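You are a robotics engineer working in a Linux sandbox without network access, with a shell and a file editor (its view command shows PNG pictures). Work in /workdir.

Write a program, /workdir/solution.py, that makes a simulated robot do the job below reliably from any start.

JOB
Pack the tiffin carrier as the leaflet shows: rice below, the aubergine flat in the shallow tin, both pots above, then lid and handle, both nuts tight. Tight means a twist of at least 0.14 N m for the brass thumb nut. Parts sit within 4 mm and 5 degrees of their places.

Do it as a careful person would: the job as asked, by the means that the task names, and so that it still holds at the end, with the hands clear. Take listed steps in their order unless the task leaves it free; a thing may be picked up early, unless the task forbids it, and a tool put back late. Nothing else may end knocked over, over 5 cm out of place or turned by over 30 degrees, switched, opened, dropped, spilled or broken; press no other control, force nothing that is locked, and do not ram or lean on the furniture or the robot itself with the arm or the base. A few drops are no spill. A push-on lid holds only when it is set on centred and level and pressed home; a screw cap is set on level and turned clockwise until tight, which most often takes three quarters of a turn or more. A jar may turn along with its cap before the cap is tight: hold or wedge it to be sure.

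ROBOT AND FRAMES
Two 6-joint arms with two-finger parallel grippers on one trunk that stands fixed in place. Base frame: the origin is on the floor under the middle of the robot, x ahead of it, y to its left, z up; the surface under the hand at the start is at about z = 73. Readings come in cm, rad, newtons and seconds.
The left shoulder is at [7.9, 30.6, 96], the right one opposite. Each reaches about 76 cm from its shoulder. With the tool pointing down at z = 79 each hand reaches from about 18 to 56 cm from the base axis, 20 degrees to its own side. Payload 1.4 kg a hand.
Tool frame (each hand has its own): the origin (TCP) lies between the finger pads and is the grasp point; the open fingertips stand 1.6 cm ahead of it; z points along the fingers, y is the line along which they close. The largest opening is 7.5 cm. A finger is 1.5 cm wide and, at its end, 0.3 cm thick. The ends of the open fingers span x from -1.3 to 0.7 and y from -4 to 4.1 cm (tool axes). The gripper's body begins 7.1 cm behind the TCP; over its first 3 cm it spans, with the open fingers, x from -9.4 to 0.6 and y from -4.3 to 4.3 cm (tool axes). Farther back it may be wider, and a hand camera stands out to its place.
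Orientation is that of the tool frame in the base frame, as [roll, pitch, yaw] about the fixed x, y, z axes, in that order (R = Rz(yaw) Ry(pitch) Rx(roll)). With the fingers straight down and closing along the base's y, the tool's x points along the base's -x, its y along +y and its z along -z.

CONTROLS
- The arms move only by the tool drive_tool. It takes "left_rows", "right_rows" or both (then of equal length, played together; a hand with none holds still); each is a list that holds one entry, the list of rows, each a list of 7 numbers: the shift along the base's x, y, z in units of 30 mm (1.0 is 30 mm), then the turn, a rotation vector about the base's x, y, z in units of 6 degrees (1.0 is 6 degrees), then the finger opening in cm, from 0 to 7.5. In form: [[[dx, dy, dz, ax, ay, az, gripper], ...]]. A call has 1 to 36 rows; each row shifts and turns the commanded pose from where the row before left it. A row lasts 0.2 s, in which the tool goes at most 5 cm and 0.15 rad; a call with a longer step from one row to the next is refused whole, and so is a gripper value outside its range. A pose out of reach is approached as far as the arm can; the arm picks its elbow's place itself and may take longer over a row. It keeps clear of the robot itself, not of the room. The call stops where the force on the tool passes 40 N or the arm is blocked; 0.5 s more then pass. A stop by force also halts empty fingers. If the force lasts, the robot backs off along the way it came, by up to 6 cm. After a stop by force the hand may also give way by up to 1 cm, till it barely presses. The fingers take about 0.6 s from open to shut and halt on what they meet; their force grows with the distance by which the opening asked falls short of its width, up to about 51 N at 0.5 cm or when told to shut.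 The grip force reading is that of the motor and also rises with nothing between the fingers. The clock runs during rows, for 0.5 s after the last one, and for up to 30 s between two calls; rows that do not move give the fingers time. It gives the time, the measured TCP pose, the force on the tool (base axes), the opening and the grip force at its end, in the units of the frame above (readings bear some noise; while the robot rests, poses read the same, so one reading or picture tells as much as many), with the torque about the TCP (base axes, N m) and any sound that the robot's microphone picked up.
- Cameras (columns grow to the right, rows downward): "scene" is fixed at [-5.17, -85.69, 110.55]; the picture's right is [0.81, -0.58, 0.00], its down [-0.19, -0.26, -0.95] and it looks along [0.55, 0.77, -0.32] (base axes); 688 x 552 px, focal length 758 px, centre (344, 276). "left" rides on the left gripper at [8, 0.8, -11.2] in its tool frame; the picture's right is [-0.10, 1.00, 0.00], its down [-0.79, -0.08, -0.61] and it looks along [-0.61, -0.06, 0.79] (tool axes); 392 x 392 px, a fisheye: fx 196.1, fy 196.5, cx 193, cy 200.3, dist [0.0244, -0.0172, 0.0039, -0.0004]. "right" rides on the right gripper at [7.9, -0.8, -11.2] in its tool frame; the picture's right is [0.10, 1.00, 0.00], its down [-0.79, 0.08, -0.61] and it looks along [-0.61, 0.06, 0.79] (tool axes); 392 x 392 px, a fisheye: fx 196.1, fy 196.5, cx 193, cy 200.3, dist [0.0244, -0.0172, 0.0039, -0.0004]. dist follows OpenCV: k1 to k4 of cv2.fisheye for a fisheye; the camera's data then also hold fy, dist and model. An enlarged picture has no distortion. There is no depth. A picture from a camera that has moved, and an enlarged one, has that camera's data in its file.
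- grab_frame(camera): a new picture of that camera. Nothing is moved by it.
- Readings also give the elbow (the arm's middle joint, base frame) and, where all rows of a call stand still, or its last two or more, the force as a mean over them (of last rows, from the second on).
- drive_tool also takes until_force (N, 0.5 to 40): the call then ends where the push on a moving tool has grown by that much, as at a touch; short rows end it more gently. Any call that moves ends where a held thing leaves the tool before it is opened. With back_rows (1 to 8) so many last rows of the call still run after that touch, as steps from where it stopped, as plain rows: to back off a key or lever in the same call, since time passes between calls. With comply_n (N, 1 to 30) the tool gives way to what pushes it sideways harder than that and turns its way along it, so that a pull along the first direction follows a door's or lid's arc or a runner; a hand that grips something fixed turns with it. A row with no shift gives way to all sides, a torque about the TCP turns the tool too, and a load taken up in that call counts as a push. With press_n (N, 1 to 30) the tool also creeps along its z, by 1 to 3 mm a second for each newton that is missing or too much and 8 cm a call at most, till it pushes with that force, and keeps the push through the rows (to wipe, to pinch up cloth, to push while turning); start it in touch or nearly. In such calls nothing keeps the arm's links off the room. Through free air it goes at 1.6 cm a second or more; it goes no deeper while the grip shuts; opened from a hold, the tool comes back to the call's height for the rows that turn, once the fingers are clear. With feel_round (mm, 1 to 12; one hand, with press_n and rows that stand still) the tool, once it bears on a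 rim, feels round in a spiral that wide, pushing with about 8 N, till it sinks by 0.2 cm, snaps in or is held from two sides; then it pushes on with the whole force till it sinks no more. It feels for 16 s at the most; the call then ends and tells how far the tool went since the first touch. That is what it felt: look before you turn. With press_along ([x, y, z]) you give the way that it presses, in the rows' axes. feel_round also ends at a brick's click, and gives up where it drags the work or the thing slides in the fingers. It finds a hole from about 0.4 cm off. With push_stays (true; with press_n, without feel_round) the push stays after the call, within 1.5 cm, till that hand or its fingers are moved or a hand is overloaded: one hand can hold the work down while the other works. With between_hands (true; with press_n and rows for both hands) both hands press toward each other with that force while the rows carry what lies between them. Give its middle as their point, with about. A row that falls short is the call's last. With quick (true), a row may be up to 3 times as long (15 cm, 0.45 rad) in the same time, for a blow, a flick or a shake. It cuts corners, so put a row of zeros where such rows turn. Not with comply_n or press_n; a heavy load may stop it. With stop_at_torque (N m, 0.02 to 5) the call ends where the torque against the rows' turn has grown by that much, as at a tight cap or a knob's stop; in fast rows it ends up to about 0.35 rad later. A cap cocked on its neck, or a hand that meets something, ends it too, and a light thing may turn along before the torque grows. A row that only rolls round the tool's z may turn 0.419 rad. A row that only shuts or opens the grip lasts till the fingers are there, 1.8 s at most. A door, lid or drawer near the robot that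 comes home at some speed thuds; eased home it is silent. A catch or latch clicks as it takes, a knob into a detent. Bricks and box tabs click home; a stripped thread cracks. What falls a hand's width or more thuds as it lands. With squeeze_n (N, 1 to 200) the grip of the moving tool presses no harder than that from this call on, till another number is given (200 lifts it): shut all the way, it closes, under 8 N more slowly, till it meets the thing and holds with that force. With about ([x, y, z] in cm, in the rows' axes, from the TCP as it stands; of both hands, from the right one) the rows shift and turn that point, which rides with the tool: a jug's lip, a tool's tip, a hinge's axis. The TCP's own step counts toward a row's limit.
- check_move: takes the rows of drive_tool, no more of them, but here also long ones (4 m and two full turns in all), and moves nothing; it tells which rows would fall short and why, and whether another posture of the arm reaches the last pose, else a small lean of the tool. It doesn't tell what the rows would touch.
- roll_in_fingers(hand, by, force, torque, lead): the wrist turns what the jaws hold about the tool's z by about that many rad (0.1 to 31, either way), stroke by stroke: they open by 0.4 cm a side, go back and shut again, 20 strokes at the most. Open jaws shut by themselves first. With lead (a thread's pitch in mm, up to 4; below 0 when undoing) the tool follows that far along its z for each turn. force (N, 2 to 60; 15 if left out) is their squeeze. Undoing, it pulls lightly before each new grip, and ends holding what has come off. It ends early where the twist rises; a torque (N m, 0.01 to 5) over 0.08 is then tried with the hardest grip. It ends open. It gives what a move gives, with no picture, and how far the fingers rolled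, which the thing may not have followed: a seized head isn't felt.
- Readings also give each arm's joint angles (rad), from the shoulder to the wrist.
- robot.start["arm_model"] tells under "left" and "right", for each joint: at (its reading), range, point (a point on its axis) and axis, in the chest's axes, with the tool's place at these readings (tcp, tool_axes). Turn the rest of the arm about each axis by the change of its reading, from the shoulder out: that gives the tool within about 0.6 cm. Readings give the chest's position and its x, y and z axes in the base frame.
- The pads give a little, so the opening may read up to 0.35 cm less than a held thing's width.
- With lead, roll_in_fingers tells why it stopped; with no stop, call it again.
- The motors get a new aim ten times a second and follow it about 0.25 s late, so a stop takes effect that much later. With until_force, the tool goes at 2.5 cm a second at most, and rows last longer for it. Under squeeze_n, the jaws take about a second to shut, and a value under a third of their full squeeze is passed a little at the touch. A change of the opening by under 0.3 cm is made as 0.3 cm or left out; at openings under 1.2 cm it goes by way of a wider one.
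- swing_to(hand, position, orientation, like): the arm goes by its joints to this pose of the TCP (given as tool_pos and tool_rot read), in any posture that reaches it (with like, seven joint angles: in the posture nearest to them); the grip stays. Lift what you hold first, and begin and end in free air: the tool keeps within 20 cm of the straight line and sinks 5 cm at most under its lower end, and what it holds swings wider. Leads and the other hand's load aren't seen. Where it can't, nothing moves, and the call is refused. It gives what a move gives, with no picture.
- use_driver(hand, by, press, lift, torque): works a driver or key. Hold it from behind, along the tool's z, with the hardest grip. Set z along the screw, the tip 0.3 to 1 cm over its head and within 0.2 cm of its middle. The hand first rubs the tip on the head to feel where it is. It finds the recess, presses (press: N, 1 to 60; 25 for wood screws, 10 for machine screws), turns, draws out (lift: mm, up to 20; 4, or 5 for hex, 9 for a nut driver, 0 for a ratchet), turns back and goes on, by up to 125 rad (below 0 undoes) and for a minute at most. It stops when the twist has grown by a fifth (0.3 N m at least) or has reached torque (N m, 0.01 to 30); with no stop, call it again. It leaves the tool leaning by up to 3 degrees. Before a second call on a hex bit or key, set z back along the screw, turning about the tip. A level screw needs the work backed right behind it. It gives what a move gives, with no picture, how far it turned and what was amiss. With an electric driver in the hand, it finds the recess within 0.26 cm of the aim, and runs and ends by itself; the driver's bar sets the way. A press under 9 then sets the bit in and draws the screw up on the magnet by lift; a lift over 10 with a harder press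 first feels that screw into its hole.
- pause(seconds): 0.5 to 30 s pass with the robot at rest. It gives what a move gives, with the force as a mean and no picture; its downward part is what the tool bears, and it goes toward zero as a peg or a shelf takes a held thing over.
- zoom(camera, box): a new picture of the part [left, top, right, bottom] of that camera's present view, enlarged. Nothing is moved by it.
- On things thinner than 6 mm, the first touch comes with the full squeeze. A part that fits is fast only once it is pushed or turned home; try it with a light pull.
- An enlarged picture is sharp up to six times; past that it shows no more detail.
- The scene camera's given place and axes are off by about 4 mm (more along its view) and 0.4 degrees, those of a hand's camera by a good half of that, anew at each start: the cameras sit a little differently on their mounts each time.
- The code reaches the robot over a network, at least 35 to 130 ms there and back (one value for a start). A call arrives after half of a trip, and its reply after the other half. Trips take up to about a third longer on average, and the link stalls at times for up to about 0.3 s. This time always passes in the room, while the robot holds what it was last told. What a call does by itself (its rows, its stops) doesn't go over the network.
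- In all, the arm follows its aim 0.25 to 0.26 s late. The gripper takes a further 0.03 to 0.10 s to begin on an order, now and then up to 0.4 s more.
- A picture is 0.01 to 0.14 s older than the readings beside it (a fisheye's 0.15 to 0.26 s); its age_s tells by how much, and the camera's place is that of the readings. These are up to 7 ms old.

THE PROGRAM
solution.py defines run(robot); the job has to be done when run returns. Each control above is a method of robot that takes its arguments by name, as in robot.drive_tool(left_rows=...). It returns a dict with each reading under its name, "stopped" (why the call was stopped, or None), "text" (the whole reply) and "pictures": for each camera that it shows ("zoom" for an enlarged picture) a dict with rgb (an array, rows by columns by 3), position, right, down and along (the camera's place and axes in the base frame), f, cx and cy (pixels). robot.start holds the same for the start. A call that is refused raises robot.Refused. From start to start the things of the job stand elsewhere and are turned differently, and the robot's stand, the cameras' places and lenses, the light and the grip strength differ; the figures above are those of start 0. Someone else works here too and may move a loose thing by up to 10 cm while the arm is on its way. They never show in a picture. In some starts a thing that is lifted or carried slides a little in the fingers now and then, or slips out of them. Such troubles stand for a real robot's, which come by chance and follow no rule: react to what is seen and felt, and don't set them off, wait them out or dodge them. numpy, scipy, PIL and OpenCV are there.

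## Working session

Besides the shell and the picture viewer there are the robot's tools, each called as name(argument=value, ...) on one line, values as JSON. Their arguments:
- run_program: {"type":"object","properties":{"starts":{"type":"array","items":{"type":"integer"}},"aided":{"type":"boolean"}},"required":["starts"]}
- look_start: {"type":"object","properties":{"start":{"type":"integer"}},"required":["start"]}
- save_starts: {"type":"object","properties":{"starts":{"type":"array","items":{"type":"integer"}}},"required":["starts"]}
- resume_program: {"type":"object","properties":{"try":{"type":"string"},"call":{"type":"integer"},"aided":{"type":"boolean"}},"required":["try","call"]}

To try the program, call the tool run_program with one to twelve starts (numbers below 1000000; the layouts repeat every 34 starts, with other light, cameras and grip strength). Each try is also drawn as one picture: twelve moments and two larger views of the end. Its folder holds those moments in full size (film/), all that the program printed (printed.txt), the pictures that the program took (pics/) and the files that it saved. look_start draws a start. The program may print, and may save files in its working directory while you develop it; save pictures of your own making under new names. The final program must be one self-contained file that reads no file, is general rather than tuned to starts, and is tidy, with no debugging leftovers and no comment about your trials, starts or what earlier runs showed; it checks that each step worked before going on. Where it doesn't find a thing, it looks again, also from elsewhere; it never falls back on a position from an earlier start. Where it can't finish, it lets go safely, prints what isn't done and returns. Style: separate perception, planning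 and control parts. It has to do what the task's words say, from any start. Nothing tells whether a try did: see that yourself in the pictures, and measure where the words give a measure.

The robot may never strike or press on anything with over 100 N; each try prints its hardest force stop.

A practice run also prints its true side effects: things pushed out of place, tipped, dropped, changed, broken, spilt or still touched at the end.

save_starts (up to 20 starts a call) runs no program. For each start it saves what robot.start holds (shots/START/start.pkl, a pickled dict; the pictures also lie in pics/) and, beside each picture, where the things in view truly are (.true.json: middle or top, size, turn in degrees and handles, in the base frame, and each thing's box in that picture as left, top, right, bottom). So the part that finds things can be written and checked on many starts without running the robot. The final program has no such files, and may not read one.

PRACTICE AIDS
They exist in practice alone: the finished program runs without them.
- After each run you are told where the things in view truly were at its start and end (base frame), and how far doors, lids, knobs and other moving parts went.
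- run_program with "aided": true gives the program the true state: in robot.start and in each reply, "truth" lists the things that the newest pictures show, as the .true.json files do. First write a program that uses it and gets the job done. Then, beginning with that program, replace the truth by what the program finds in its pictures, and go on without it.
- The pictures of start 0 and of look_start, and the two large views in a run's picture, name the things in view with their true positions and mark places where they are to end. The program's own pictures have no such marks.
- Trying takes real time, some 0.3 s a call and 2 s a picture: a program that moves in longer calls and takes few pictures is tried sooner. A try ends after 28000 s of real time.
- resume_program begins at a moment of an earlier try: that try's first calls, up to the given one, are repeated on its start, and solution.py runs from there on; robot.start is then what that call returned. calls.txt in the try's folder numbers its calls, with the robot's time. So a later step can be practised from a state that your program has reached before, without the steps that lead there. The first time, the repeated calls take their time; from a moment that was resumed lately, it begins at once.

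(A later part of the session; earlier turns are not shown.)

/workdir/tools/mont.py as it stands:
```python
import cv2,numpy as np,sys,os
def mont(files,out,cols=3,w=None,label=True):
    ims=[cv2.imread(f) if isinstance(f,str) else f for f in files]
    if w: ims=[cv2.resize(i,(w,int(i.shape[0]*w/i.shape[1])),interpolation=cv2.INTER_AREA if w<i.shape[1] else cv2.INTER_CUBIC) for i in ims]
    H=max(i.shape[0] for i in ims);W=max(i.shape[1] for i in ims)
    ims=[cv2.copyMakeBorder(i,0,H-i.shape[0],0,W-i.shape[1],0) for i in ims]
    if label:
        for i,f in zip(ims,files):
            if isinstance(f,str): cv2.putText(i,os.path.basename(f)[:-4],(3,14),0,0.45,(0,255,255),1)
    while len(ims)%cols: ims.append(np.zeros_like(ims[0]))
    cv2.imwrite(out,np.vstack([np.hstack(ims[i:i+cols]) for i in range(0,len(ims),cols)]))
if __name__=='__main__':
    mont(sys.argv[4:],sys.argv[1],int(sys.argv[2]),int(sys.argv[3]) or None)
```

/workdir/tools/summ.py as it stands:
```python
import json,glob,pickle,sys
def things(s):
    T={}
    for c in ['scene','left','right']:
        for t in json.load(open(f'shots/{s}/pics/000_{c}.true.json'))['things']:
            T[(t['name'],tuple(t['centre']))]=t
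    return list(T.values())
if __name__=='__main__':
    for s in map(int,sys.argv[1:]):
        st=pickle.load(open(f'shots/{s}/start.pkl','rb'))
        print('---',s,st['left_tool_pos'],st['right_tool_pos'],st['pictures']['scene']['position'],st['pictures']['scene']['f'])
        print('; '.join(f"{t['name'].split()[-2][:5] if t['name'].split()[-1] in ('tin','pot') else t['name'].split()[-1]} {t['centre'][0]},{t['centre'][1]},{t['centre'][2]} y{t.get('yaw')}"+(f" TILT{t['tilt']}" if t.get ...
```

View /workdir/pics/m.jpg

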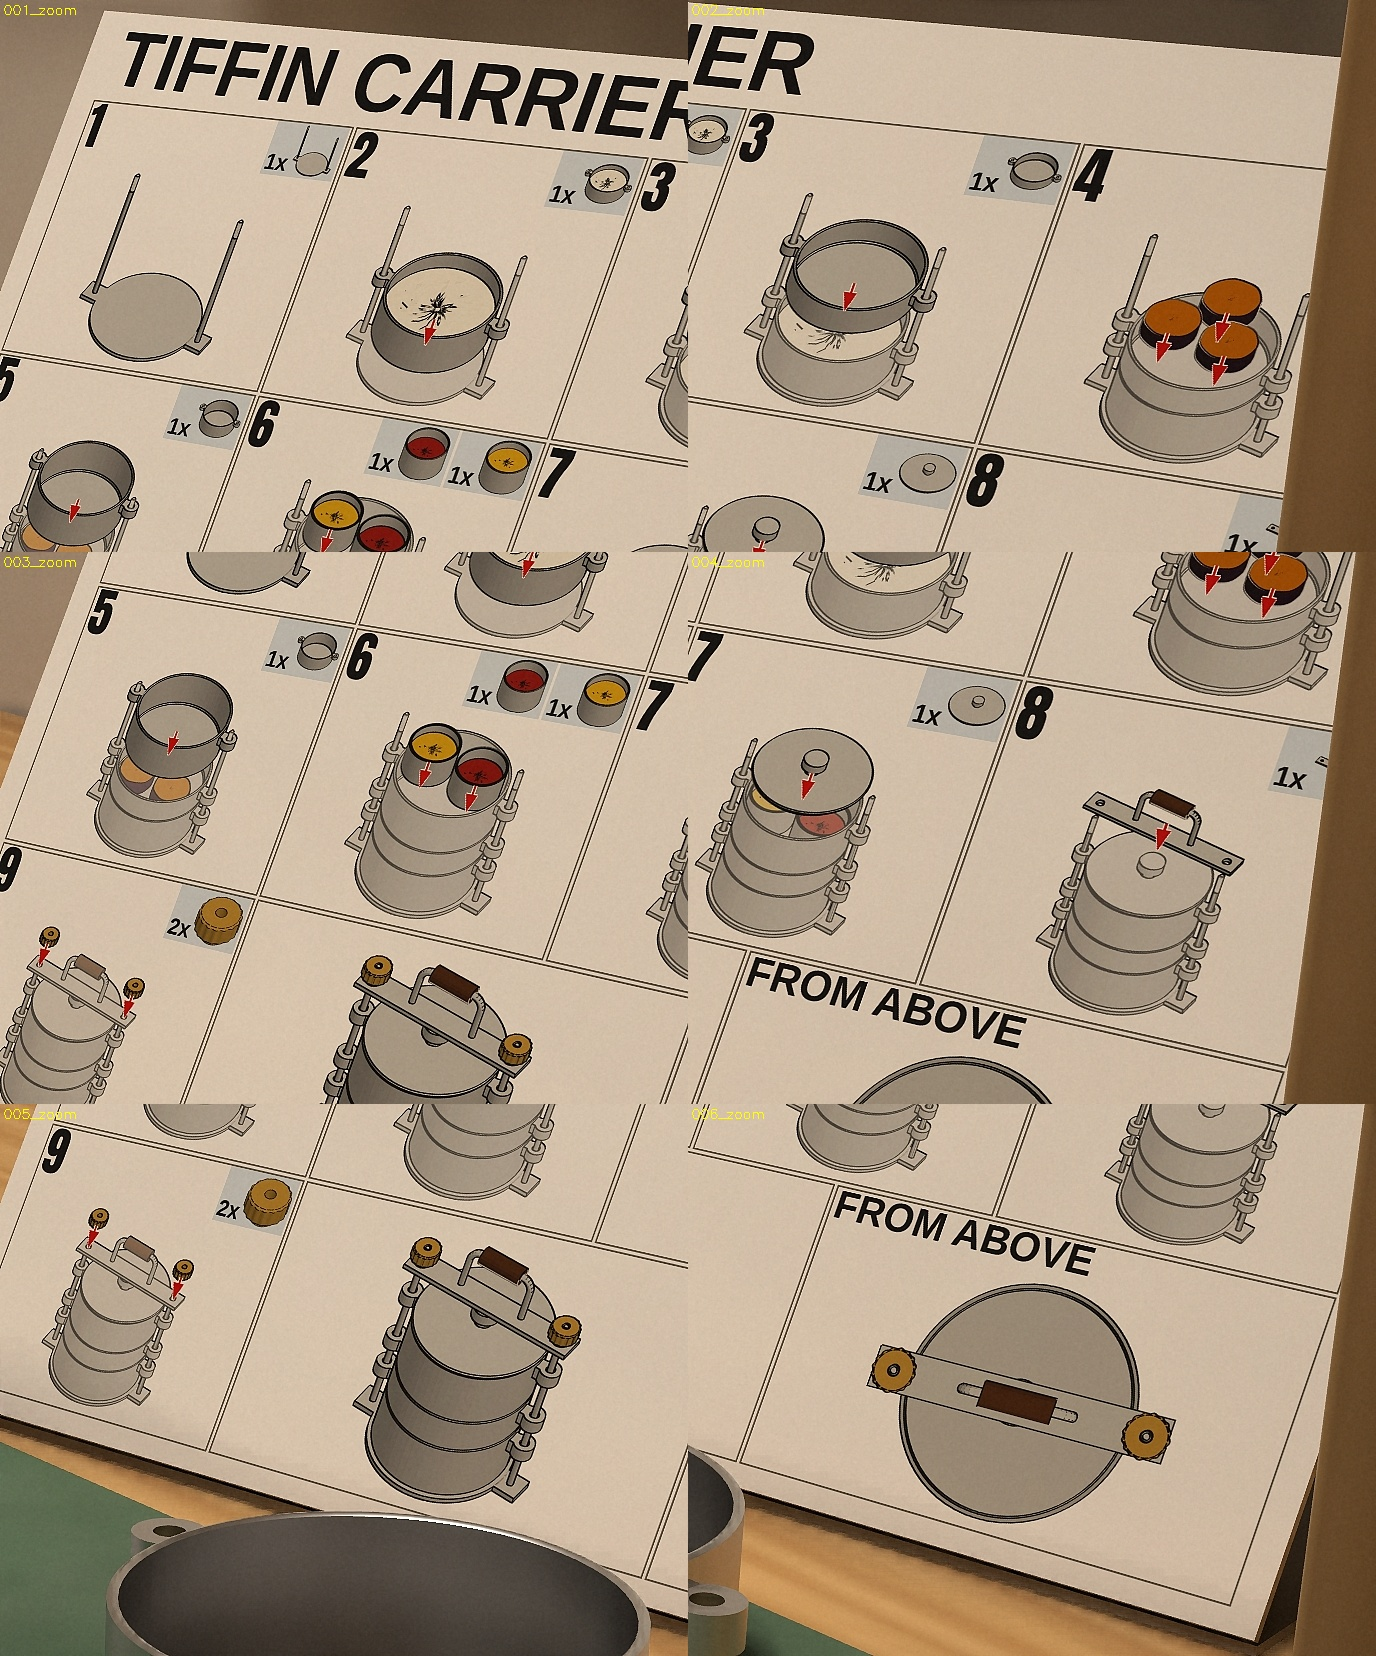

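View /workdir/pics/m2.jpg

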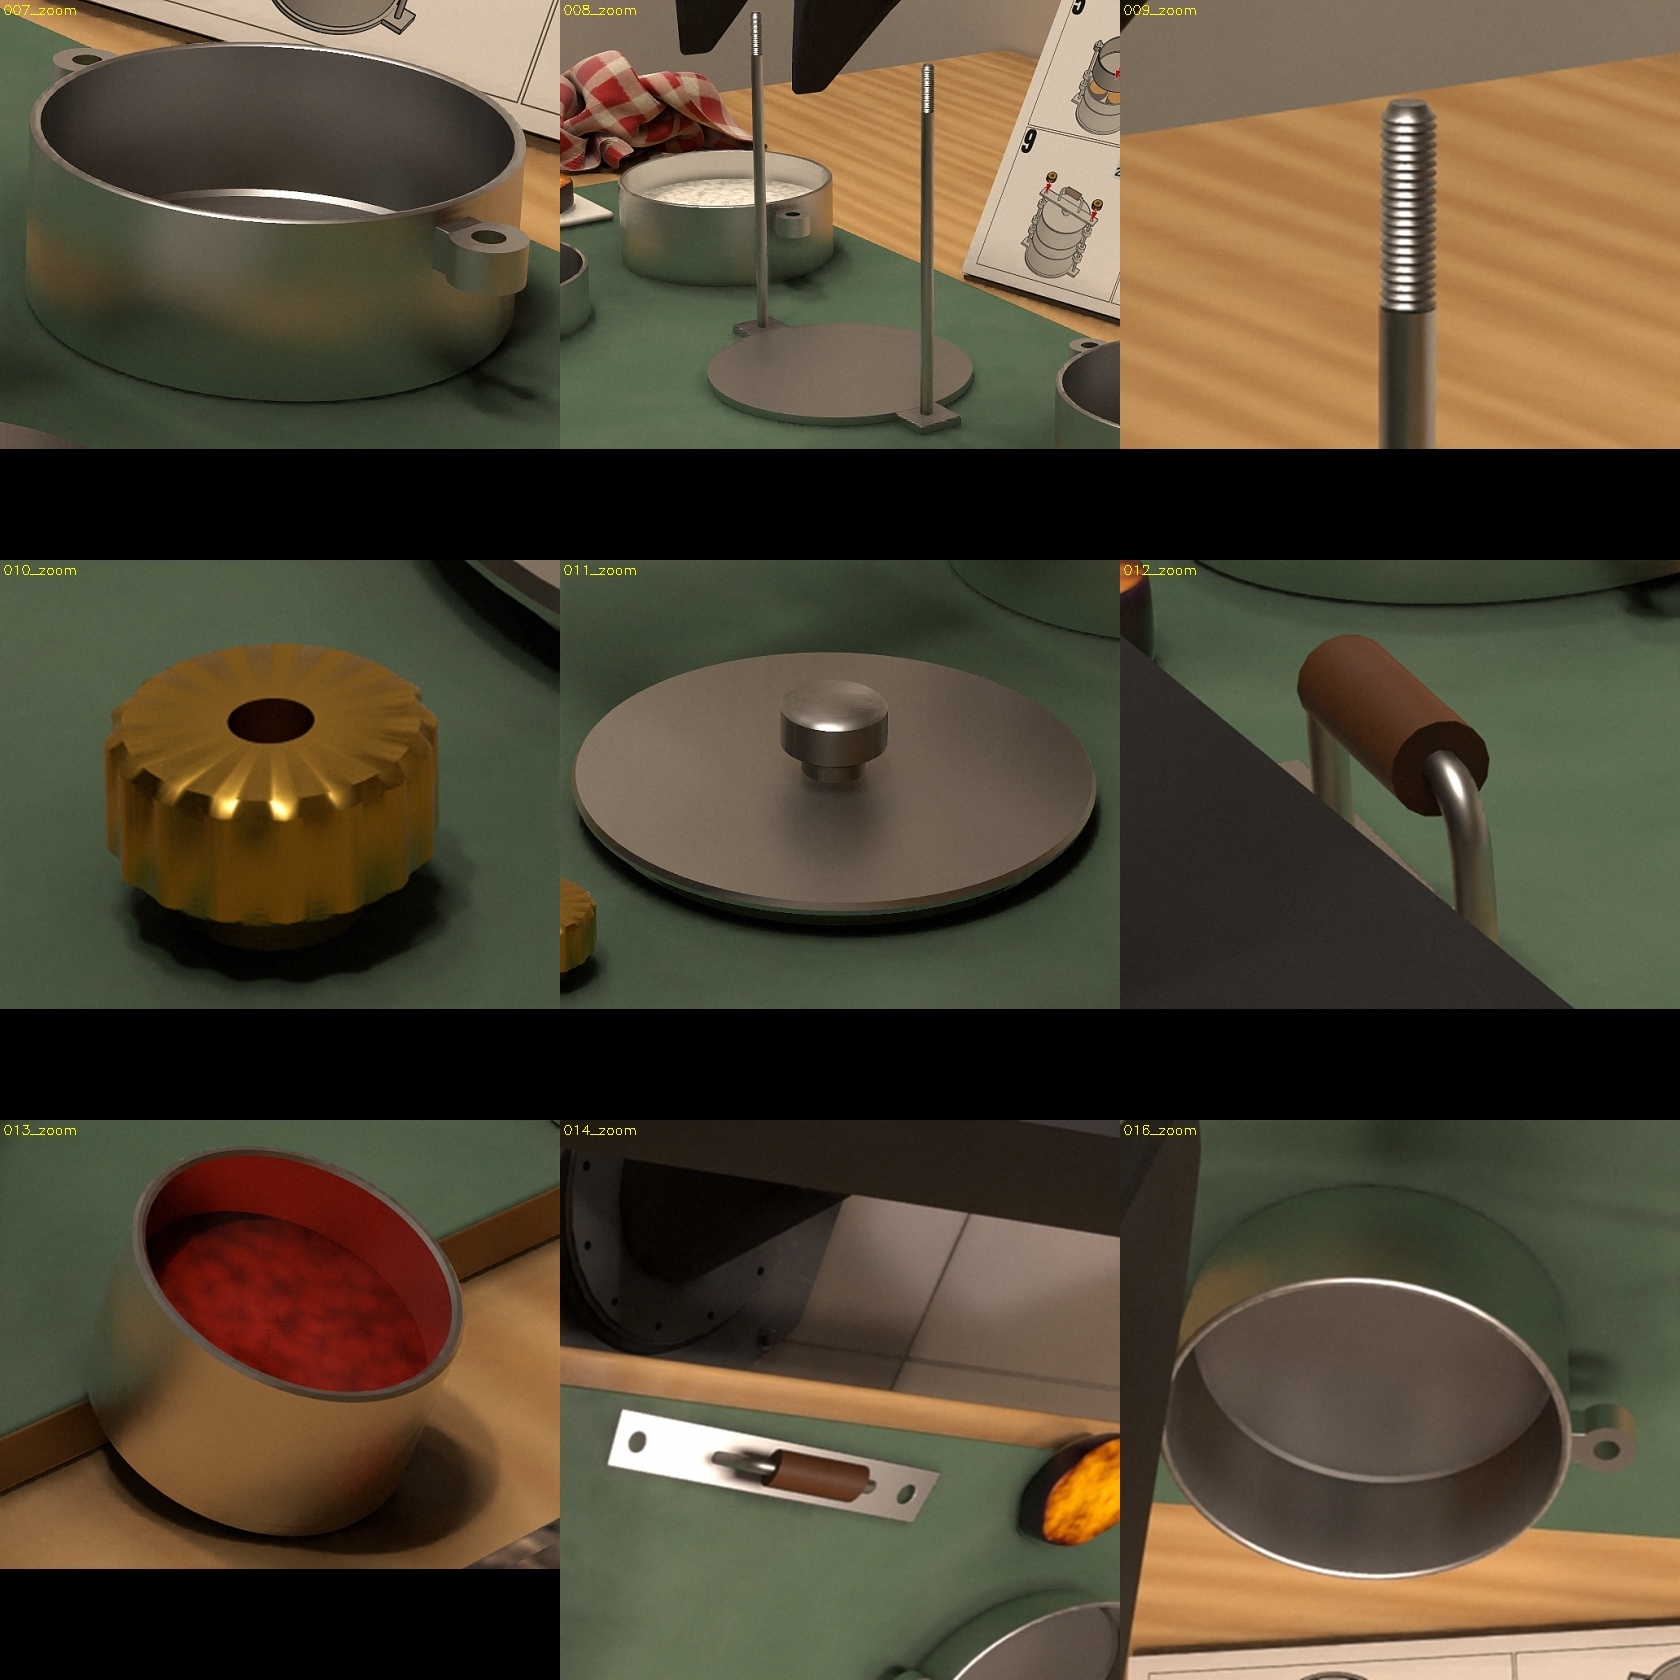

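```bash
cd /workdir
cat > solution.py <<'E'
import numpy as np, cv2, time, os
def run(robot):
    t0=time.time()
    def d(rows,tag,**k):
        r=robot.drive_tool(right_rows=[rows],**k)
        print(tag,r['t'],r['right_tool_pos'],r['right_tool_rot'],r['right_joint angles'],r['right_contact_force'],r['right_wrist_torque'],r['stopped'],round(time.time()-t0,1))
        return r
    g=7.5
    robot.zoom(camera='scene',box=[160,0,420,200])
    d([[0,0,0,0,0,0,g]],'zero')
    d([[0,-0.5,0,0,0,0,g]]*4,'y-6')
    d([[0,0,0,0,0,0,g]],'zero')
    d([[0,0,0,0,0,0,g]]*10,'zero10')
    d([[0,0,-0.5,0,0,0,g]]*4,'z-6')
    d([[0,0,0,0,0,0,g]],'zero')
    d([[0,0,0,0,0,0,g]]*10,'zero10')
    for ax in range(3):
      for s,n in ((1,10),(-1,14)):
        for i in range(n):
            row=[0]*6+[g]; row[ax]=s*0.15/3
            d([row],f'ax{ax} {s*0.15}')
    robot.zoom(camera='scene',box=[180,0,480,280])
    d([[0,0,0,0,0,0,0]]*4,'shut')
    robot.zoom(camera='scene',box=[180,0,480,280])
    robot.grab_frame(camera='right')
    robot.zoom(camera='right',box=[146,140,246,240])
    d([[0,0,0,0,0,1,0]]*9,'yaw54')
    robot.zoom(camera='scene',box=[180,0,480,280])
    d([[0,0,0,0,0,0,g]]*4,'open')
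    robot.zoom(camera='scene',box=[180,0,480,280])
    d([[0,0,0,0,0,-1,g]]*15,'yaw-90')
    robot.zoom(camera='scene',box=[180,0,480,280])
    print(robot.check_move(right_rows=[[[10,0,0,0,0,0,g]]])['text'])
E
```

```text
(no output)
```

run_program(starts=[0], aided=true)

```text
start 0: the program ran to its end; ended at 84 s after 92 calls; force stops 0; side effects: none; picture: runs/004_start0/film.png
truly, at the start (base frame, cm): tiffin frame middle [46.3, -7.0, 82.8], turned -90.0 degrees; rice tin middle [51.8, 13.5, 76.6], turned -90.0 degrees; shallow tin middle [34.8, 11.5, 75.7], turned -90.0 degrees; deep tin middle [51.8, -27.0, 76.6], turned -90.0 degrees; golden aubergine round middle [37.3, 30.4, 75.6], turned 106.0 degrees; golden aubergine round middle [23.9, 7.7, 75.0], turned -149.0 degrees; golden aubergine round middle [45.9, 27.2, 75.6], turned 110.0 degrees; dal pot middle [50.5, -45.2, 75.9], turned -111.0 degrees; chutney pot middle [36.7, -47.8, 75.4], turned -48.0 degrees; tiffin lid middle [35.2, -33.3, 75.5], turned 0.0 degrees; handle bar middle [24.6, -8.5, 76.7], turned 87.0 degrees; brass thumb nut middle [24.7, -23.7, 75.0], turned 75.0 degrees; brass thumb nut middle [25.4, -35.5, 75.0], turned 18.0 degrees; long platter middle [37.8, 27.2, 74.5], turned -90.0 degrees; green styling board middle [41.3, -7.0, 73.6], turned -90.0 degrees; red towel middle [57.1, 42.8, 75.5], its own corners [[66.4, 35.6, 73.1], [55.7, 44.8, 73.1], [52.1, 36.2, 73.1], [65.2, 47.2, 73.1]], 21% lying open
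truly, at the end (base frame, cm): tiffin frame middle [46.3, -7.0, 82.8], turned -90.0 degrees; rice tin middle [51.8, 13.5, 76.6], turned -90.0 degrees; shallow tin middle [34.8, 11.5, 75.7], turned -90.0 degrees; deep tin middle [51.8, -27.0, 76.6], turned -90.0 degrees; golden aubergine round middle [37.3, 30.4, 75.6], turned 106.0 degrees; golden aubergine round middle [23.9, 7.7, 75.0], turned -149.0 degrees; golden aubergine round middle [45.9, 27.2, 75.6], turned 110.0 degrees; dal pot middle [50.5, -45.2, 75.9], turned -111.0 degrees; chutney pot middle [36.7, -47.8, 75.4], turned -48.0 degrees; tiffin lid middle [35.2, -33.3, 75.5], turned 0.0 degrees; handle bar middle [24.6, -8.5, 76.7], turned 87.0 degrees; brass thumb nut middle [24.7, -23.7, 75.0], turned 75.0 degrees; brass thumb nut middle [25.4, -35.5, 75.0], turned 18.0 degrees; long platter middle [37.8, 27.2, 74.5], turned -90.0 degrees; green styling board middle [41.3, -7.0, 73.6], turned -90.0 degrees; red towel middle [57.1, 42.8, 75.5], its own corners [[66.4, 35.6, 73.1], [55.7, 44.8, 73.1], [52.1, 36.2, 73.1], [65.2, 47.2, 73.1]], 21% lying open
0, 1.977, 1.054, 1.567, -0.023] [0.8, -0.6, 0.8] [-0.04, 0.02, -0.02] None 57.1
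ax2 -0.15 64.9 [30.71, -30.55, 91.22] [3.138, 0.002, -3.14] [-0.021, 0.108, 0.0, 1.983, 1.049, 1.567, -0.023] [0.8, 0.6, 0.7] [-0.02, 0.03, -0.03] None 57.9
ax2 -0.15 65.7 [30.79, -30.51, 91.11] [3.138, 0.003, -3.138] [-0.019, 0.11, 0.0, 1.986, 1.044, 1.567, -0.023] [-0.4, -0.7, 0.5] [-0.02, 0.04, -0.02] None 58.6
ax2 -0.15 66.6 [30.73, -30.54, 90.92] [3.138, 0.003, -3.14] [-0.021, 0.112, 0.0, 1.991, 1.037, 1.567, -0.023] [-0.5, 0.1, 1.0] [0.0, 0.03, -0.01] None 59.4
ax2 -0.15 67.4 [30.83, -30.55, 90.85] [3.138, 0.005, -3.14] [-0.021, 0.113, 0.0, 1.993, 1.031, 1.567, -0.023] [0.0, 1.4, 2.1] [-0.03, 0.01, 0.01] None 60.1
ax2 -0.15 68.3 [30.86, -30.52, 90.61] [3.138, 0.003, -3.138] [-0.019, 0.117, 0.0, 1.997, 1.023, 1.567, -0.023] [1.0, 0.7, 1.8] [0.01, 0.05, -0.03] None 61.0
ax2 -0.15 69.1 [30.79, -30.53, 90.49] [3.138, 0.002, -3.14] [-0.021, 0.119, 0.0, 2.002, 1.019, 1.567, -0.023] [0.5, 0.0, 0.6] [-0.05, 0.0, -0.06] None 62.3
ax2 -0.15 70.0 [30.76, -30.5, 90.31] [3.138, 0.004, -3.138] [-0.019, 0.119, 0.0, 2.009, 1.011, 1.567, -0.023] [-0.4, -0.7, 2.5] [-0.04, 0.02, -0.01] None 63.0
ax2 -0.15 70.8 [30.8, -30.53, 90.22] [3.138, 0.004, -3.14] [-0.021, 0.12, 0.0, 2.011, 1.007, 1.567, -0.023] [0.5, 0.2, 2.4] [0.01, 0.05, -0.03] None 63.7
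ax2 -0.15 71.7 [30.85, -30.53, 90.03] [3.138, 0.004, -3.138] [-0.019, 0.126, 0.0, 2.014, 0.998, 1.567, -0.023] [0.3, 0.7, 1.5] [0.01, 0.05, -0.01] None 64.7
ax2 -0.15 72.5 [30.83, -30.5, 89.9] [3.138, 0.004, -3.138] [-0.019, 0.126, 0.0, 2.018, 0.995, 1.567, -0.023] [0.2, -0.5, 1.5] [-0.01, 0.06, -0.01] None 65.6
shut 74.6 [30.83, -30.53, 89.81] [3.138, 0.004, -3.14] [-0.021, 0.126, 0.0, 2.021, 0.99, 1.567, -0.023] [0.9, 0.8, 0.5] [-0.03, 0.06, -0.01] None 68.5
yaw54 77.5 [30.77, -30.62, 89.72] [3.129, -0.002, -2.219] [0.101, 0.079, 0.0, 2.079, 0.993, 1.564, -0.822] [2.1, -0.1, 1.4] [-0.01, -0.01, -0.05] None 74.0
open 79.5 [30.74, -30.63, 89.7] [3.131, 0.0, -2.199] [0.101, 0.073, 0.0, 2.086, 0.99, 1.562, -0.84] [-1.1, 0.6, -0.5] [-0.05, 0.02, -0.05] None 76.7
yaw-90 83.3 [30.75, -30.59, 89.69] [3.136, -0.002, 2.545] [-0.11, 0.106, 0.0, 2.051, 0.984, 1.566, 0.487] [3.5, -0.5, 0.9] [-0.01, 0.02, 0.01] None 81.1
right hand would fall short: row 1 (row 1: joint 4 at its end (1 is at the shoulder); short by 8.2 cm and 0.0 rad; no clear posture reaches the last pose from here; it does with the tool turned by [0.087, -0.524, 0.0] rad about the base axes)
```

```bash
cd /workdir; R=$(ls -d runs/* | tail -1); cat $R/printed.txt | sed 's/, /,/g'; python3 tools/mont.py pics/m.jpg 3 560 $R/pics/*_zoom.png $(ls $R/pics/*_right.png | tail -1)
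```

```text
zero 1.0 [31.49,-23.89,96.35] [3.135,0.005,-3.133] [0.199,0.12,0.0,1.763,1.251,1.564,0.19] [-0.1,-0.9,0.1] [0.01,-0.02,0.01] None 1.6
y-6 2.4 [31.37,-29.88,96.24] [3.14,0.0,3.135] [0.002,0.099,0.0,1.791,1.251,1.569,0.009] [0.7,-0.4,0.0] [-0.02,0.01,-0.03] None 2.8
zero 3.3 [31.36,-29.93,96.26] [3.14,0.0,-3.142] [0.002,0.099,0.0,1.791,1.251,1.569,0.0] [1.6,-0.4,0.0] [-0.03,-0.01,-0.01] None 3.5
zero10 6.0 [31.37,-29.93,96.27] [3.14,0.0,-3.142] [0.002,0.099,0.0,1.791,1.251,1.569,0.0] [1.8,0.1,-0.2] [0.04,0.04,-0.02] None 5.2
z-6 7.4 [31.11,-29.87,90.53] [3.138,-0.005,-3.138] [0.003,0.136,0.0,1.981,1.03,1.567,0.002] [0.3,-0.4,2.1] [0.0,0.04,-0.01] None 6.8
zero 8.2 [31.3,-29.89,90.46] [3.138,0.004,-3.14] [0.002,0.136,0.0,1.983,1.019,1.567,0.0] [0.5,-0.9,1.1] [-0.03,0.04,-0.04] None 7.5
zero10 10.9 [31.28,-29.89,90.45] [3.138,0.004,-3.14] [0.002,0.136,0.0,1.983,1.019,1.567,0.0] [0.6,-0.4,1.8] [0.0,0.02,0.0] None 9.2
ax0 0.15 11.8 [31.38,-29.89,90.37] [3.138,0.002,-3.14] [0.002,0.141,0.0,1.981,1.019,1.567,0.0] [-3.5,0.4,-0.9] [-0.03,0.03,-0.01] None 9.9
ax0 0.15 12.7 [31.58,-29.97,90.41] [3.138,0.004,-3.14] [0.0,0.148,0.0,1.972,1.019,1.567,0.0] [-2.2,-0.5,-0.4] [-0.02,0.06,-0.05] None 11.1
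ax0 0.15 13.5 [31.82,-29.9,90.43] [3.138,0.005,-3.14] [0.002,0.154,0.0,1.963,1.019,1.567,0.0] [-2.5,0.5,-0.6] [-0.01,0.0,-0.03] None 11.7
ax0 0.15 14.4 [32.07,-29.93,90.45] [3.138,0.007,-3.14] [0.002,0.162,0.0,1.955,1.019,1.567,0.0] [-3.2,0.3,-1.0] [-0.01,0.01,-0.02] None 12.4
ax0 0.15 15.2 [32.13,-29.94,90.38] [3.138,0.006,-3.14] [0.002,0.166,0.0,1.951,1.019,1.567,0.0] [-2.2,0.1,-0.4] [-0.04,-0.04,-0.06] None 13.0
ax0 0.15 16.1 [32.36,-29.94,90.38] [3.138,0.007,-3.139] [0.002,0.173,0.0,1.943,1.019,1.567,0.0] [-2.8,0.2,-0.7] [0.0,0.01,0.0] None 13.7
ax0 0.15 17.0 [32.51,-29.93,90.38] [3.138,0.009,-3.139] [0.0,0.176,0.0,1.937,1.019,1.567,0.0] [-3.2,0.1,-1.2] [0.01,0.01,-0.05] None 14.4
ax0 0.15 17.9 [32.65,-29.95,90.39] [3.138,0.009,-3.139] [0.0,0.182,0.0,1.932,1.019,1.567,0.0] [-2.6,-0.1,-0.8] [-0.03,-0.02,-0.04] None 15.7
ax0 0.15 18.7 [32.85,-29.95,90.4] [3.138,0.01,-3.14] [0.0,0.187,0.0,1.925,1.019,1.567,0.0] [-3.8,0.2,-0.1] [0.0,-0.01,-0.07] None 16.3
ax0 0.15 19.6 [32.99,-29.91,90.38] [3.138,0.01,-3.14] [0.002,0.192,0.0,1.92,1.019,1.567,0.0] [-2.5,0.2,-1.0] [-0.03,-0.03,-0.01] None 16.9
ax0 -0.15 20.4 [32.99,-29.96,90.39] [3.138,0.012,-3.14] [0.0,0.19,0.0,1.92,1.019,1.567,-0.002] [-0.5,1.4,-0.5] [0.0,-0.04,-0.04] None 17.5
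ax0 -0.15 21.3 [32.77,-29.97,90.33] [3.138,0.007,-3.14] [0.0,0.188,0.0,1.927,1.019,1.567,-0.002] [3.5,0.6,-0.1] [-0.04,0.01,-0.03] None 18.2
ax0 -0.15 22.2 [32.68,-29.95,90.31] [3.138,0.005,-3.14] [0.0,0.185,0.0,1.93,1.019,1.567,-0.002] [3.1,0.2,-0.4] [0.01,-0.03,-0.03] None 18.8
ax0 -0.15 23.0 [32.45,-29.97,90.27] [3.138,0.004,-3.14] [0.0,0.182,0.0,1.939,1.019,1.567,-0.002] [3.1,0.5,0.6] [-0.03,0.0,-0.01] None 20.0
ax0 -0.15 23.9 [32.17,-29.97,90.27] [3.138,0.002,-3.14] [0.0,0.173,0.0,1.948,1.019,1.567,-0.002] [2.5,-0.1,0.0] [-0.05,0.02,-0.01] None 20.6
ax0 -0.15 24.8 [32.06,-29.97,90.34] [3.138,0.002,-3.14] [0.0,0.166,0.0,1.953,1.019,1.567,-0.003] [3.4,-0.5,-0.1] [-0.04,-0.03,-0.03] None 21.3
ax0 -0.15 25.6 [31.9,-29.98,90.3] [3.138,0.0,-3.14] [0.0,0.164,0.0,1.958,1.019,1.567,-0.003] [3.5,0.8,0.1] [0.03,0.03,-0.01] None 21.9
ax0 -0.15 26.5 [31.73,-29.94,90.31] [3.138,-0.002,-3.138] [0.0,0.159,0.0,1.965,1.019,1.567,-0.002] [2.6,-0.4,0.1] [-0.03,0.01,-0.02] None 22.5
ax0 -0.15 27.3 [31.6,-29.94,90.34] [3.138,0.0,-3.138] [0.0,0.152,0.0,1.97,1.019,1.567,-0.002] [3.4,1.0,0.1] [-0.03,0.04,0.01] None 23.2
ax0 -0.15 28.2 [31.36,-29.95,90.29] [3.138,-0.003,-3.138] [0.0,0.147,0.0,1.979,1.019,1.567,-0.002] [3.2,0.0,0.1] [-0.01,0.03,-0.01] None 24.5
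ax0 -0.15 29.1 [31.25,-29.97,90.28] [3.138,-0.002,-3.14] [0.0,0.141,0.0,1.984,1.018,1.567,-0.003] [3.1,0.7,0.4] [-0.05,0.05,-0.01] None 25.1
ax0 -0.15 29.9 [31.12,-29.98,90.28] [3.138,-0.002,-3.14] [0.0,0.138,0.0,1.99,1.018,1.567,-0.003] [3.4,0.6,-0.1] [-0.03,0.06,-0.01] None 25.8
ax0 -0.15 30.8 [30.91,-29.94,90.31] [3.138,-0.003,-3.138] [0.002,0.131,0.0,1.998,1.016,1.567,-0.002] [3.4,0.0,0.4] [-0.04,0.03,-0.02] None 26.5
ax0 -0.15 31.6 [30.77,-29.98,90.27] [3.138,-0.003,-3.14] [0.0,0.126,0.0,2.004,1.016,1.567,-0.003] [2.8,1.1,0.1] [-0.05,0.03,-0.01] None 27.2
ax1 0.15 32.5 [30.79,-29.87,90.3] [3.138,-0.002,-3.136] [0.003,0.124,0.0,2.004,1.016,1.567,-0.002] [2.2,0.0,-0.4] [0.0,0.02,-0.02] None 27.9
ax1 0.15 33.3 [30.79,-29.67,90.32] [3.138,-0.002,-3.129] [0.01,0.124,0.0,2.004,1.016,1.567,-0.002] [2.4,-0.3,-0.2] [-0.03,0.0,0.0] None 29.1
ax1 0.15 34.2 [30.8,-29.62,90.31] [3.138,-0.002,-3.127] [0.014,0.124,0.0,2.004,1.016,1.567,0.0] [2.2,-0.7,-0.8] [0.0,0.04,0.01] None 29.8
ax1 0.15 35.1 [30.74,-29.43,90.29] [3.138,-0.002,-3.126] [0.019,0.124,0.0,2.005,1.014,1.567,0.005] [1.6,-0.9,-0.3] [-0.01,0.0,0.02] None 30.4
ax1 0.15 35.9 [30.74,-29.31,90.3] [3.138,-0.003,-3.126] [0.024,0.124,0.0,2.005,1.016,1.567,0.009] [0.1,-0.4,-0.8] [-0.03,0.03,0.05] None 31.1
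ax1 0.15 36.8 [30.74,-29.16,90.29] [3.138,-0.002,-3.126] [0.03,0.124,0.0,2.005,1.014,1.567,0.014] [0.8,-0.7,-1.0] [-0.03,0.05,0.06] None 31.7
ax1 0.15 37.6 [30.74,-29.01,90.29] [3.138,-0.002,-3.126] [0.035,0.124,0.0,2.005,1.014,1.567,0.019] [-0.4,0.1,-1.3] [0.02,-0.01,0.03] None 32.4
ax1 0.15 38.5 [30.75,-28.82,90.31] [3.138,-0.002,-3.126] [0.04,0.122,0.0,2.005,1.016,1.567,0.024] [2.0,-0.2,-0.9] [-0.04,0.02,0.03] None 33.7
ax1 0.15 39.3 [30.73,-28.69,90.29] [3.138,-0.002,-3.126] [0.045,0.124,0.0,2.005,1.014,1.567,0.028] [-0.7,-0.1,-0.2] [-0.04,0.03,0.03] None 34.4
ax1 0.15 40.2 [30.74,-28.56,90.31] [3.138,-0.002,-3.126] [0.049,0.124,0.0,2.005,1.014,1.567,0.033] [-2.0,-0.1,-1.2] [-0.02,0.0,0.03] None 35.1
ax1 -0.15 41.0 [30.73,-28.63,90.29] [3.138,-0.002,-3.127] [0.047,0.124,0.0,2.005,1.014,1.567,0.033] [1.0,0.3,0.7] [-0.02,0.04,0.0] None 35.8
ax1 -0.15 41.9 [30.73,-28.75,90.3] [3.138,-0.002,-3.133] [0.042,0.122,0.0,2.005,1.016,1.567,0.033] [-0.6,1.0,-1.7] [-0.03,0.0,0.0] None 36.4
ax1 -0.15 42.7 [30.77,-28.89,90.32] [3.138,-0.002,-3.137] [0.037,0.122,0.0,2.004,1.016,1.567,0.031] [-0.6,1.0,-1.9] [-0.03,0.02,-0.01] None 37.1
ax1 -0.15 43.6 [30.78,-28.98,90.32] [3.138,0.0,-3.14] [0.033,0.124,0.0,2.005,1.014,1.567,0.031] [0.4,0.3,-1.1] [0.0,-0.02,-0.01] None 38.4
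ax1 -0.15 44.5 [30.78,-29.2,90.34] [3.138,0.0,-3.14] [0.026,0.122,0.0,2.005,1.016,1.567,0.024] [0.9,0.0,-1.1] [-0.03,-0.02,-0.03] None 39.0
ax1 -0.15 45.3 [30.77,-29.29,90.31] [3.138,0.0,-3.14] [0.023,0.122,0.0,2.005,1.014,1.567,0.021] [2.3,0.3,0.6] [-0.05,0.05,-0.05] None 39.7
ax1 -0.15 46.2 [30.76,-29.47,90.33] [3.138,0.0,-3.14] [0.016,0.122,0.0,2.005,1.014,1.567,0.016] [1.8,0.9,0.8] [-0.03,0.03,-0.03] None 40.3
ax1 -0.15 47.0 [30.78,-29.56,90.31] [3.138,0.0,-3.14] [0.014,0.122,0.0,2.005,1.014,1.567,0.012] [3.0,0.4,0.6] [-0.01,0.06,-0.04] None 41.0
ax1 -0.15 47.9 [30.78,-29.78,90.32] [3.138,0.0,-3.141] [0.005,0.122,0.0,2.005,1.014,1.567,0.005] [2.3,0.2,0.6] [-0.03,0.04,-0.04] None 41.6
ax1 -0.15 48.7 [30.79,-29.9,90.29] [3.138,0.0,-3.14] [0.002,0.122,0.0,2.005,1.014,1.567,0.0] [-0.4,-0.1,0.8] [-0.03,0.04,0.01] None 42.9
ax1 -0.15 49.6 [30.77,-30.02,90.3] [3.138,0.0,-3.14] [-0.003,0.122,0.0,2.005,1.014,1.567,-0.003] [-0.4,0.4,-0.9] [-0.02,0.0,-0.03] None 43.6
ax1 -0.15 50.5 [30.78,-30.18,90.31] [3.138,0.0,-3.14] [-0.007,0.122,0.0,2.005,1.014,1.567,-0.009] [1.1,0.0,0.5] [-0.04,0.01,-0.04] None 44.3
ax1 -0.15 51.3 [30.77,-30.35,90.3] [3.138,0.0,-3.14] [-0.014,0.122,0.0,2.005,1.014,1.567,-0.014] [0.1,0.8,-0.4] [-0.03,0.0,-0.01] None 45.0
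ax1 -0.15 52.1 [30.75,-30.52,90.28] [3.138,-0.002,-3.14] [-0.019,0.122,0.0,2.007,1.014,1.567,-0.021] [-0.7,1.6,0.5] [-0.04,0.03,-0.07] None 45.6
ax2 0.15 53.0 [30.79,-30.53,90.36] [3.138,0.0,-3.14] [-0.019,0.122,0.0,2.004,1.016,1.567,-0.021] [-0.1,-0.2,-1.3] [-0.02,-0.01,-0.05] None 46.4
ax2 0.15 53.8 [30.88,-30.52,90.43] [3.138,0.004,-3.14] [-0.019,0.122,0.0,2.0,1.016,1.567,-0.021] [0.4,0.9,-1.7] [-0.03,-0.04,-0.05] None 47.6
ax2 0.15 54.6 [30.89,-30.55,90.58] [3.138,0.004,-3.14] [-0.019,0.119,0.0,1.997,1.021,1.567,-0.021] [0.5,0.1,-2.2] [-0.03,-0.04,0.01] None 48.3
ax2 0.15 55.5 [30.9,-30.56,90.73] [3.138,0.005,-3.14] [-0.021,0.119,0.0,1.993,1.026,1.567,-0.021] [0.5,0.5,-2.2] [-0.05,-0.05,-0.07] None 49.0
ax2 0.15 56.3 [30.94,-30.55,90.9] [3.138,0.005,-3.14] [-0.021,0.115,0.0,1.988,1.033,1.567,-0.021] [0.8,0.3,-2.4] [-0.02,0.03,-0.03] None 49.7
ax2 0.15 57.2 [30.99,-30.58,91.05] [3.138,0.007,-3.14] [-0.021,0.115,0.0,1.983,1.038,1.567,-0.023] [0.0,0.8,-1.4] [0.01,-0.01,-0.02] None 50.4
ax2 0.15 58.0 [30.95,-30.52,91.18] [3.138,0.005,-3.14] [-0.019,0.113,0.0,1.979,1.044,1.567,-0.023] [0.8,1.4,-1.2] [-0.02,-0.02,-0.02] None 51.0
ax2 0.15 58.9 [30.94,-30.54,91.32] [3.138,0.005,-3.14] [-0.021,0.113,0.0,1.974,1.051,1.567,-0.023] [0.7,1.0,-1.9] [-0.01,-0.03,0.0] None 52.4
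ax2 0.15 59.8 [30.97,-30.55,91.49] [3.138,0.005,-3.14] [-0.021,0.112,0.0,1.969,1.056,1.567,-0.023] [1.1,-0.1,-2.4] [-0.04,-0.05,-0.03] None 53.1
ax2 0.15 60.6 [30.9,-30.52,91.63] [3.138,0.005,-3.138] [-0.019,0.108,0.0,1.967,1.063,1.567,-0.023] [0.2,-0.6,-1.4] [-0.06,-0.03,-0.06] None 53.8
ax2 -0.15 61.5 [30.98,-30.55,91.67] [3.138,0.007,-3.14] [-0.019,0.108,0.0,1.963,1.063,1.567,-0.023] [2.6,-0.4,0.2] [-0.02,-0.01,-0.04] None 54.5
ax2 -0.15 62.3 [30.9,-30.5,91.59] [3.138,0.005,-3.138] [-0.019,0.108,0.0,1.967,1.061,1.567,-0.023] [2.2,0.2,-0.3] [-0.02,-0.02,-0.02] None 55.1
ax2 -0.15 63.2 [30.81,-30.56,91.49] [3.138,0.002,-3.14] [-0.021,0.108,0.0,1.972,1.059,1.567,-0.023] [1.4,0.3,1.3] [-0.01,0.03,-0.02] None 55.8
ax2 -0.15 64.0 [30.8,-30.51,91.35] [3.138,0.002,-3.138] [-0.019,0.108,0.0,1.977,1.054,1.567,-0.023] [0.8,-0.6,0.8] [-0.04,0.02,-0.02] None 57.1
ax2 -0.15 64.9 [30.71,-30.55,91.22] [3.138,0.002,-3.14] [-0.021,0.108,0.0,1.983,1.049,1.567,-0.023] [0.8,0.6,0.7] [-0.02,0.03,-0.03] None 57.9
ax2 -0.15 65.7 [30.79,-30.51,91.11] [3.138,0.003,-3.138] [-0.019,0.11,0.0,1.986,1.044,1.567,-0.023] [-0.4,-0.7,0.5] [-0.02,0.04,-0.02] None 58.6
ax2 -0.15 66.6 [30.73,-30.54,90.92] [3.138,0.003,-3.14] [-0.021,0.112,0.0,1.991,1.037,1.567,-0.023] [-0.5,0.1,1.0] [0.0,0.03,-0.01] None 59.4
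ax2 -0.15 67.4 [30.83,-30.55,90.85] [3.138,0.005,-3.14] [-0.021,0.113,0.0,1.993,1.031,1.567,-0.023] [0.0,1.4,2.1] [-0.03,0.01,0.01] None 60.1
ax2 -0.15 68.3 [30.86,-30.52,90.61] [3.138,0.003,-3.138] [-0.019,0.117,0.0,1.997,1.023,1.567,-0.023] [1.0,0.7,1.8] [0.01,0.05,-0.03] None 61.0
ax2 -0.15 69.1 [30.79,-30.53,90.49] [3.138,0.002,-3.14] [-0.021,0.119,0.0,2.002,1.019,1.567,-0.023] [0.5,0.0,0.6] [-0.05,0.0,-0.06] None 62.3
ax2 -0.15 70.0 [30.76,-30.5,90.31] [3.138,0.004,-3.138] [-0.019,0.119,0.0,2.009,1.011,1.567,-0.023] [-0.4,-0.7,2.5] [-0.04,0.02,-0.01] None 63.0
ax2 -0.15 70.8 [30.8,-30.53,90.22] [3.138,0.004,-3.14] [-0.021,0.12,0.0,2.011,1.007,1.567,-0.023] [0.5,0.2,2.4] [0.01,0.05,-0.03] None 63.7
ax2 -0.15 71.7 [30.85,-30.53,90.03] [3.138,0.004,-3.138] [-0.019,0.126,0.0,2.014,0.998,1.567,-0.023] [0.3,0.7,1.5] [0.01,0.05,-0.01] None 64.7
ax2 -0.15 72.5 [30.83,-30.5,89.9] [3.138,0.004,-3.138] [-0.019,0.126,0.0,2.018,0.995,1.567,-0.023] [0.2,-0.5,1.5] [-0.01,0.06,-0.01] None 65.6
shut 74.6 [30.83,-30.53,89.81] [3.138,0.004,-3.14] [-0.021,0.126,0.0,2.021,0.99,1.567,-0.023] [0.9,0.8,0.5] [-0.03,0.06,-0.01] None 68.5
yaw54 77.5 [30.77,-30.62,89.72] [3.129,-0.002,-2.219] [0.101,0.079,0.0,2.079,0.993,1.564,-0.822] [2.1,-0.1,1.4] [-0.01,-0.01,-0.05] None 74.0
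open 79.5 [30.74,-30.63,89.7] [3.131,0.0,-2.199] [0.101,0.073,0.0,2.086,0.99,1.562,-0.84] [-1.1,0.6,-0.5] [-0.05,0.02,-0.05] None 76.7
yaw-90 83.3 [30.75,-30.59,89.69] [3.136,-0.002,2.545] [-0.11,0.106,0.0,2.051,0.984,1.566,0.487] [3.5,-0.5,0.9] [-0.01,0.02,0.01] None 81.1
right hand would fall short: row 1 (row 1: joint 4 at its end (1 is at the shoulder); short by 8.2 cm and 0.0 rad; no clear posture reaches the last pose from here; it does with the tool turned by [0.087,-0.524,0.0] rad about the base axes)
```

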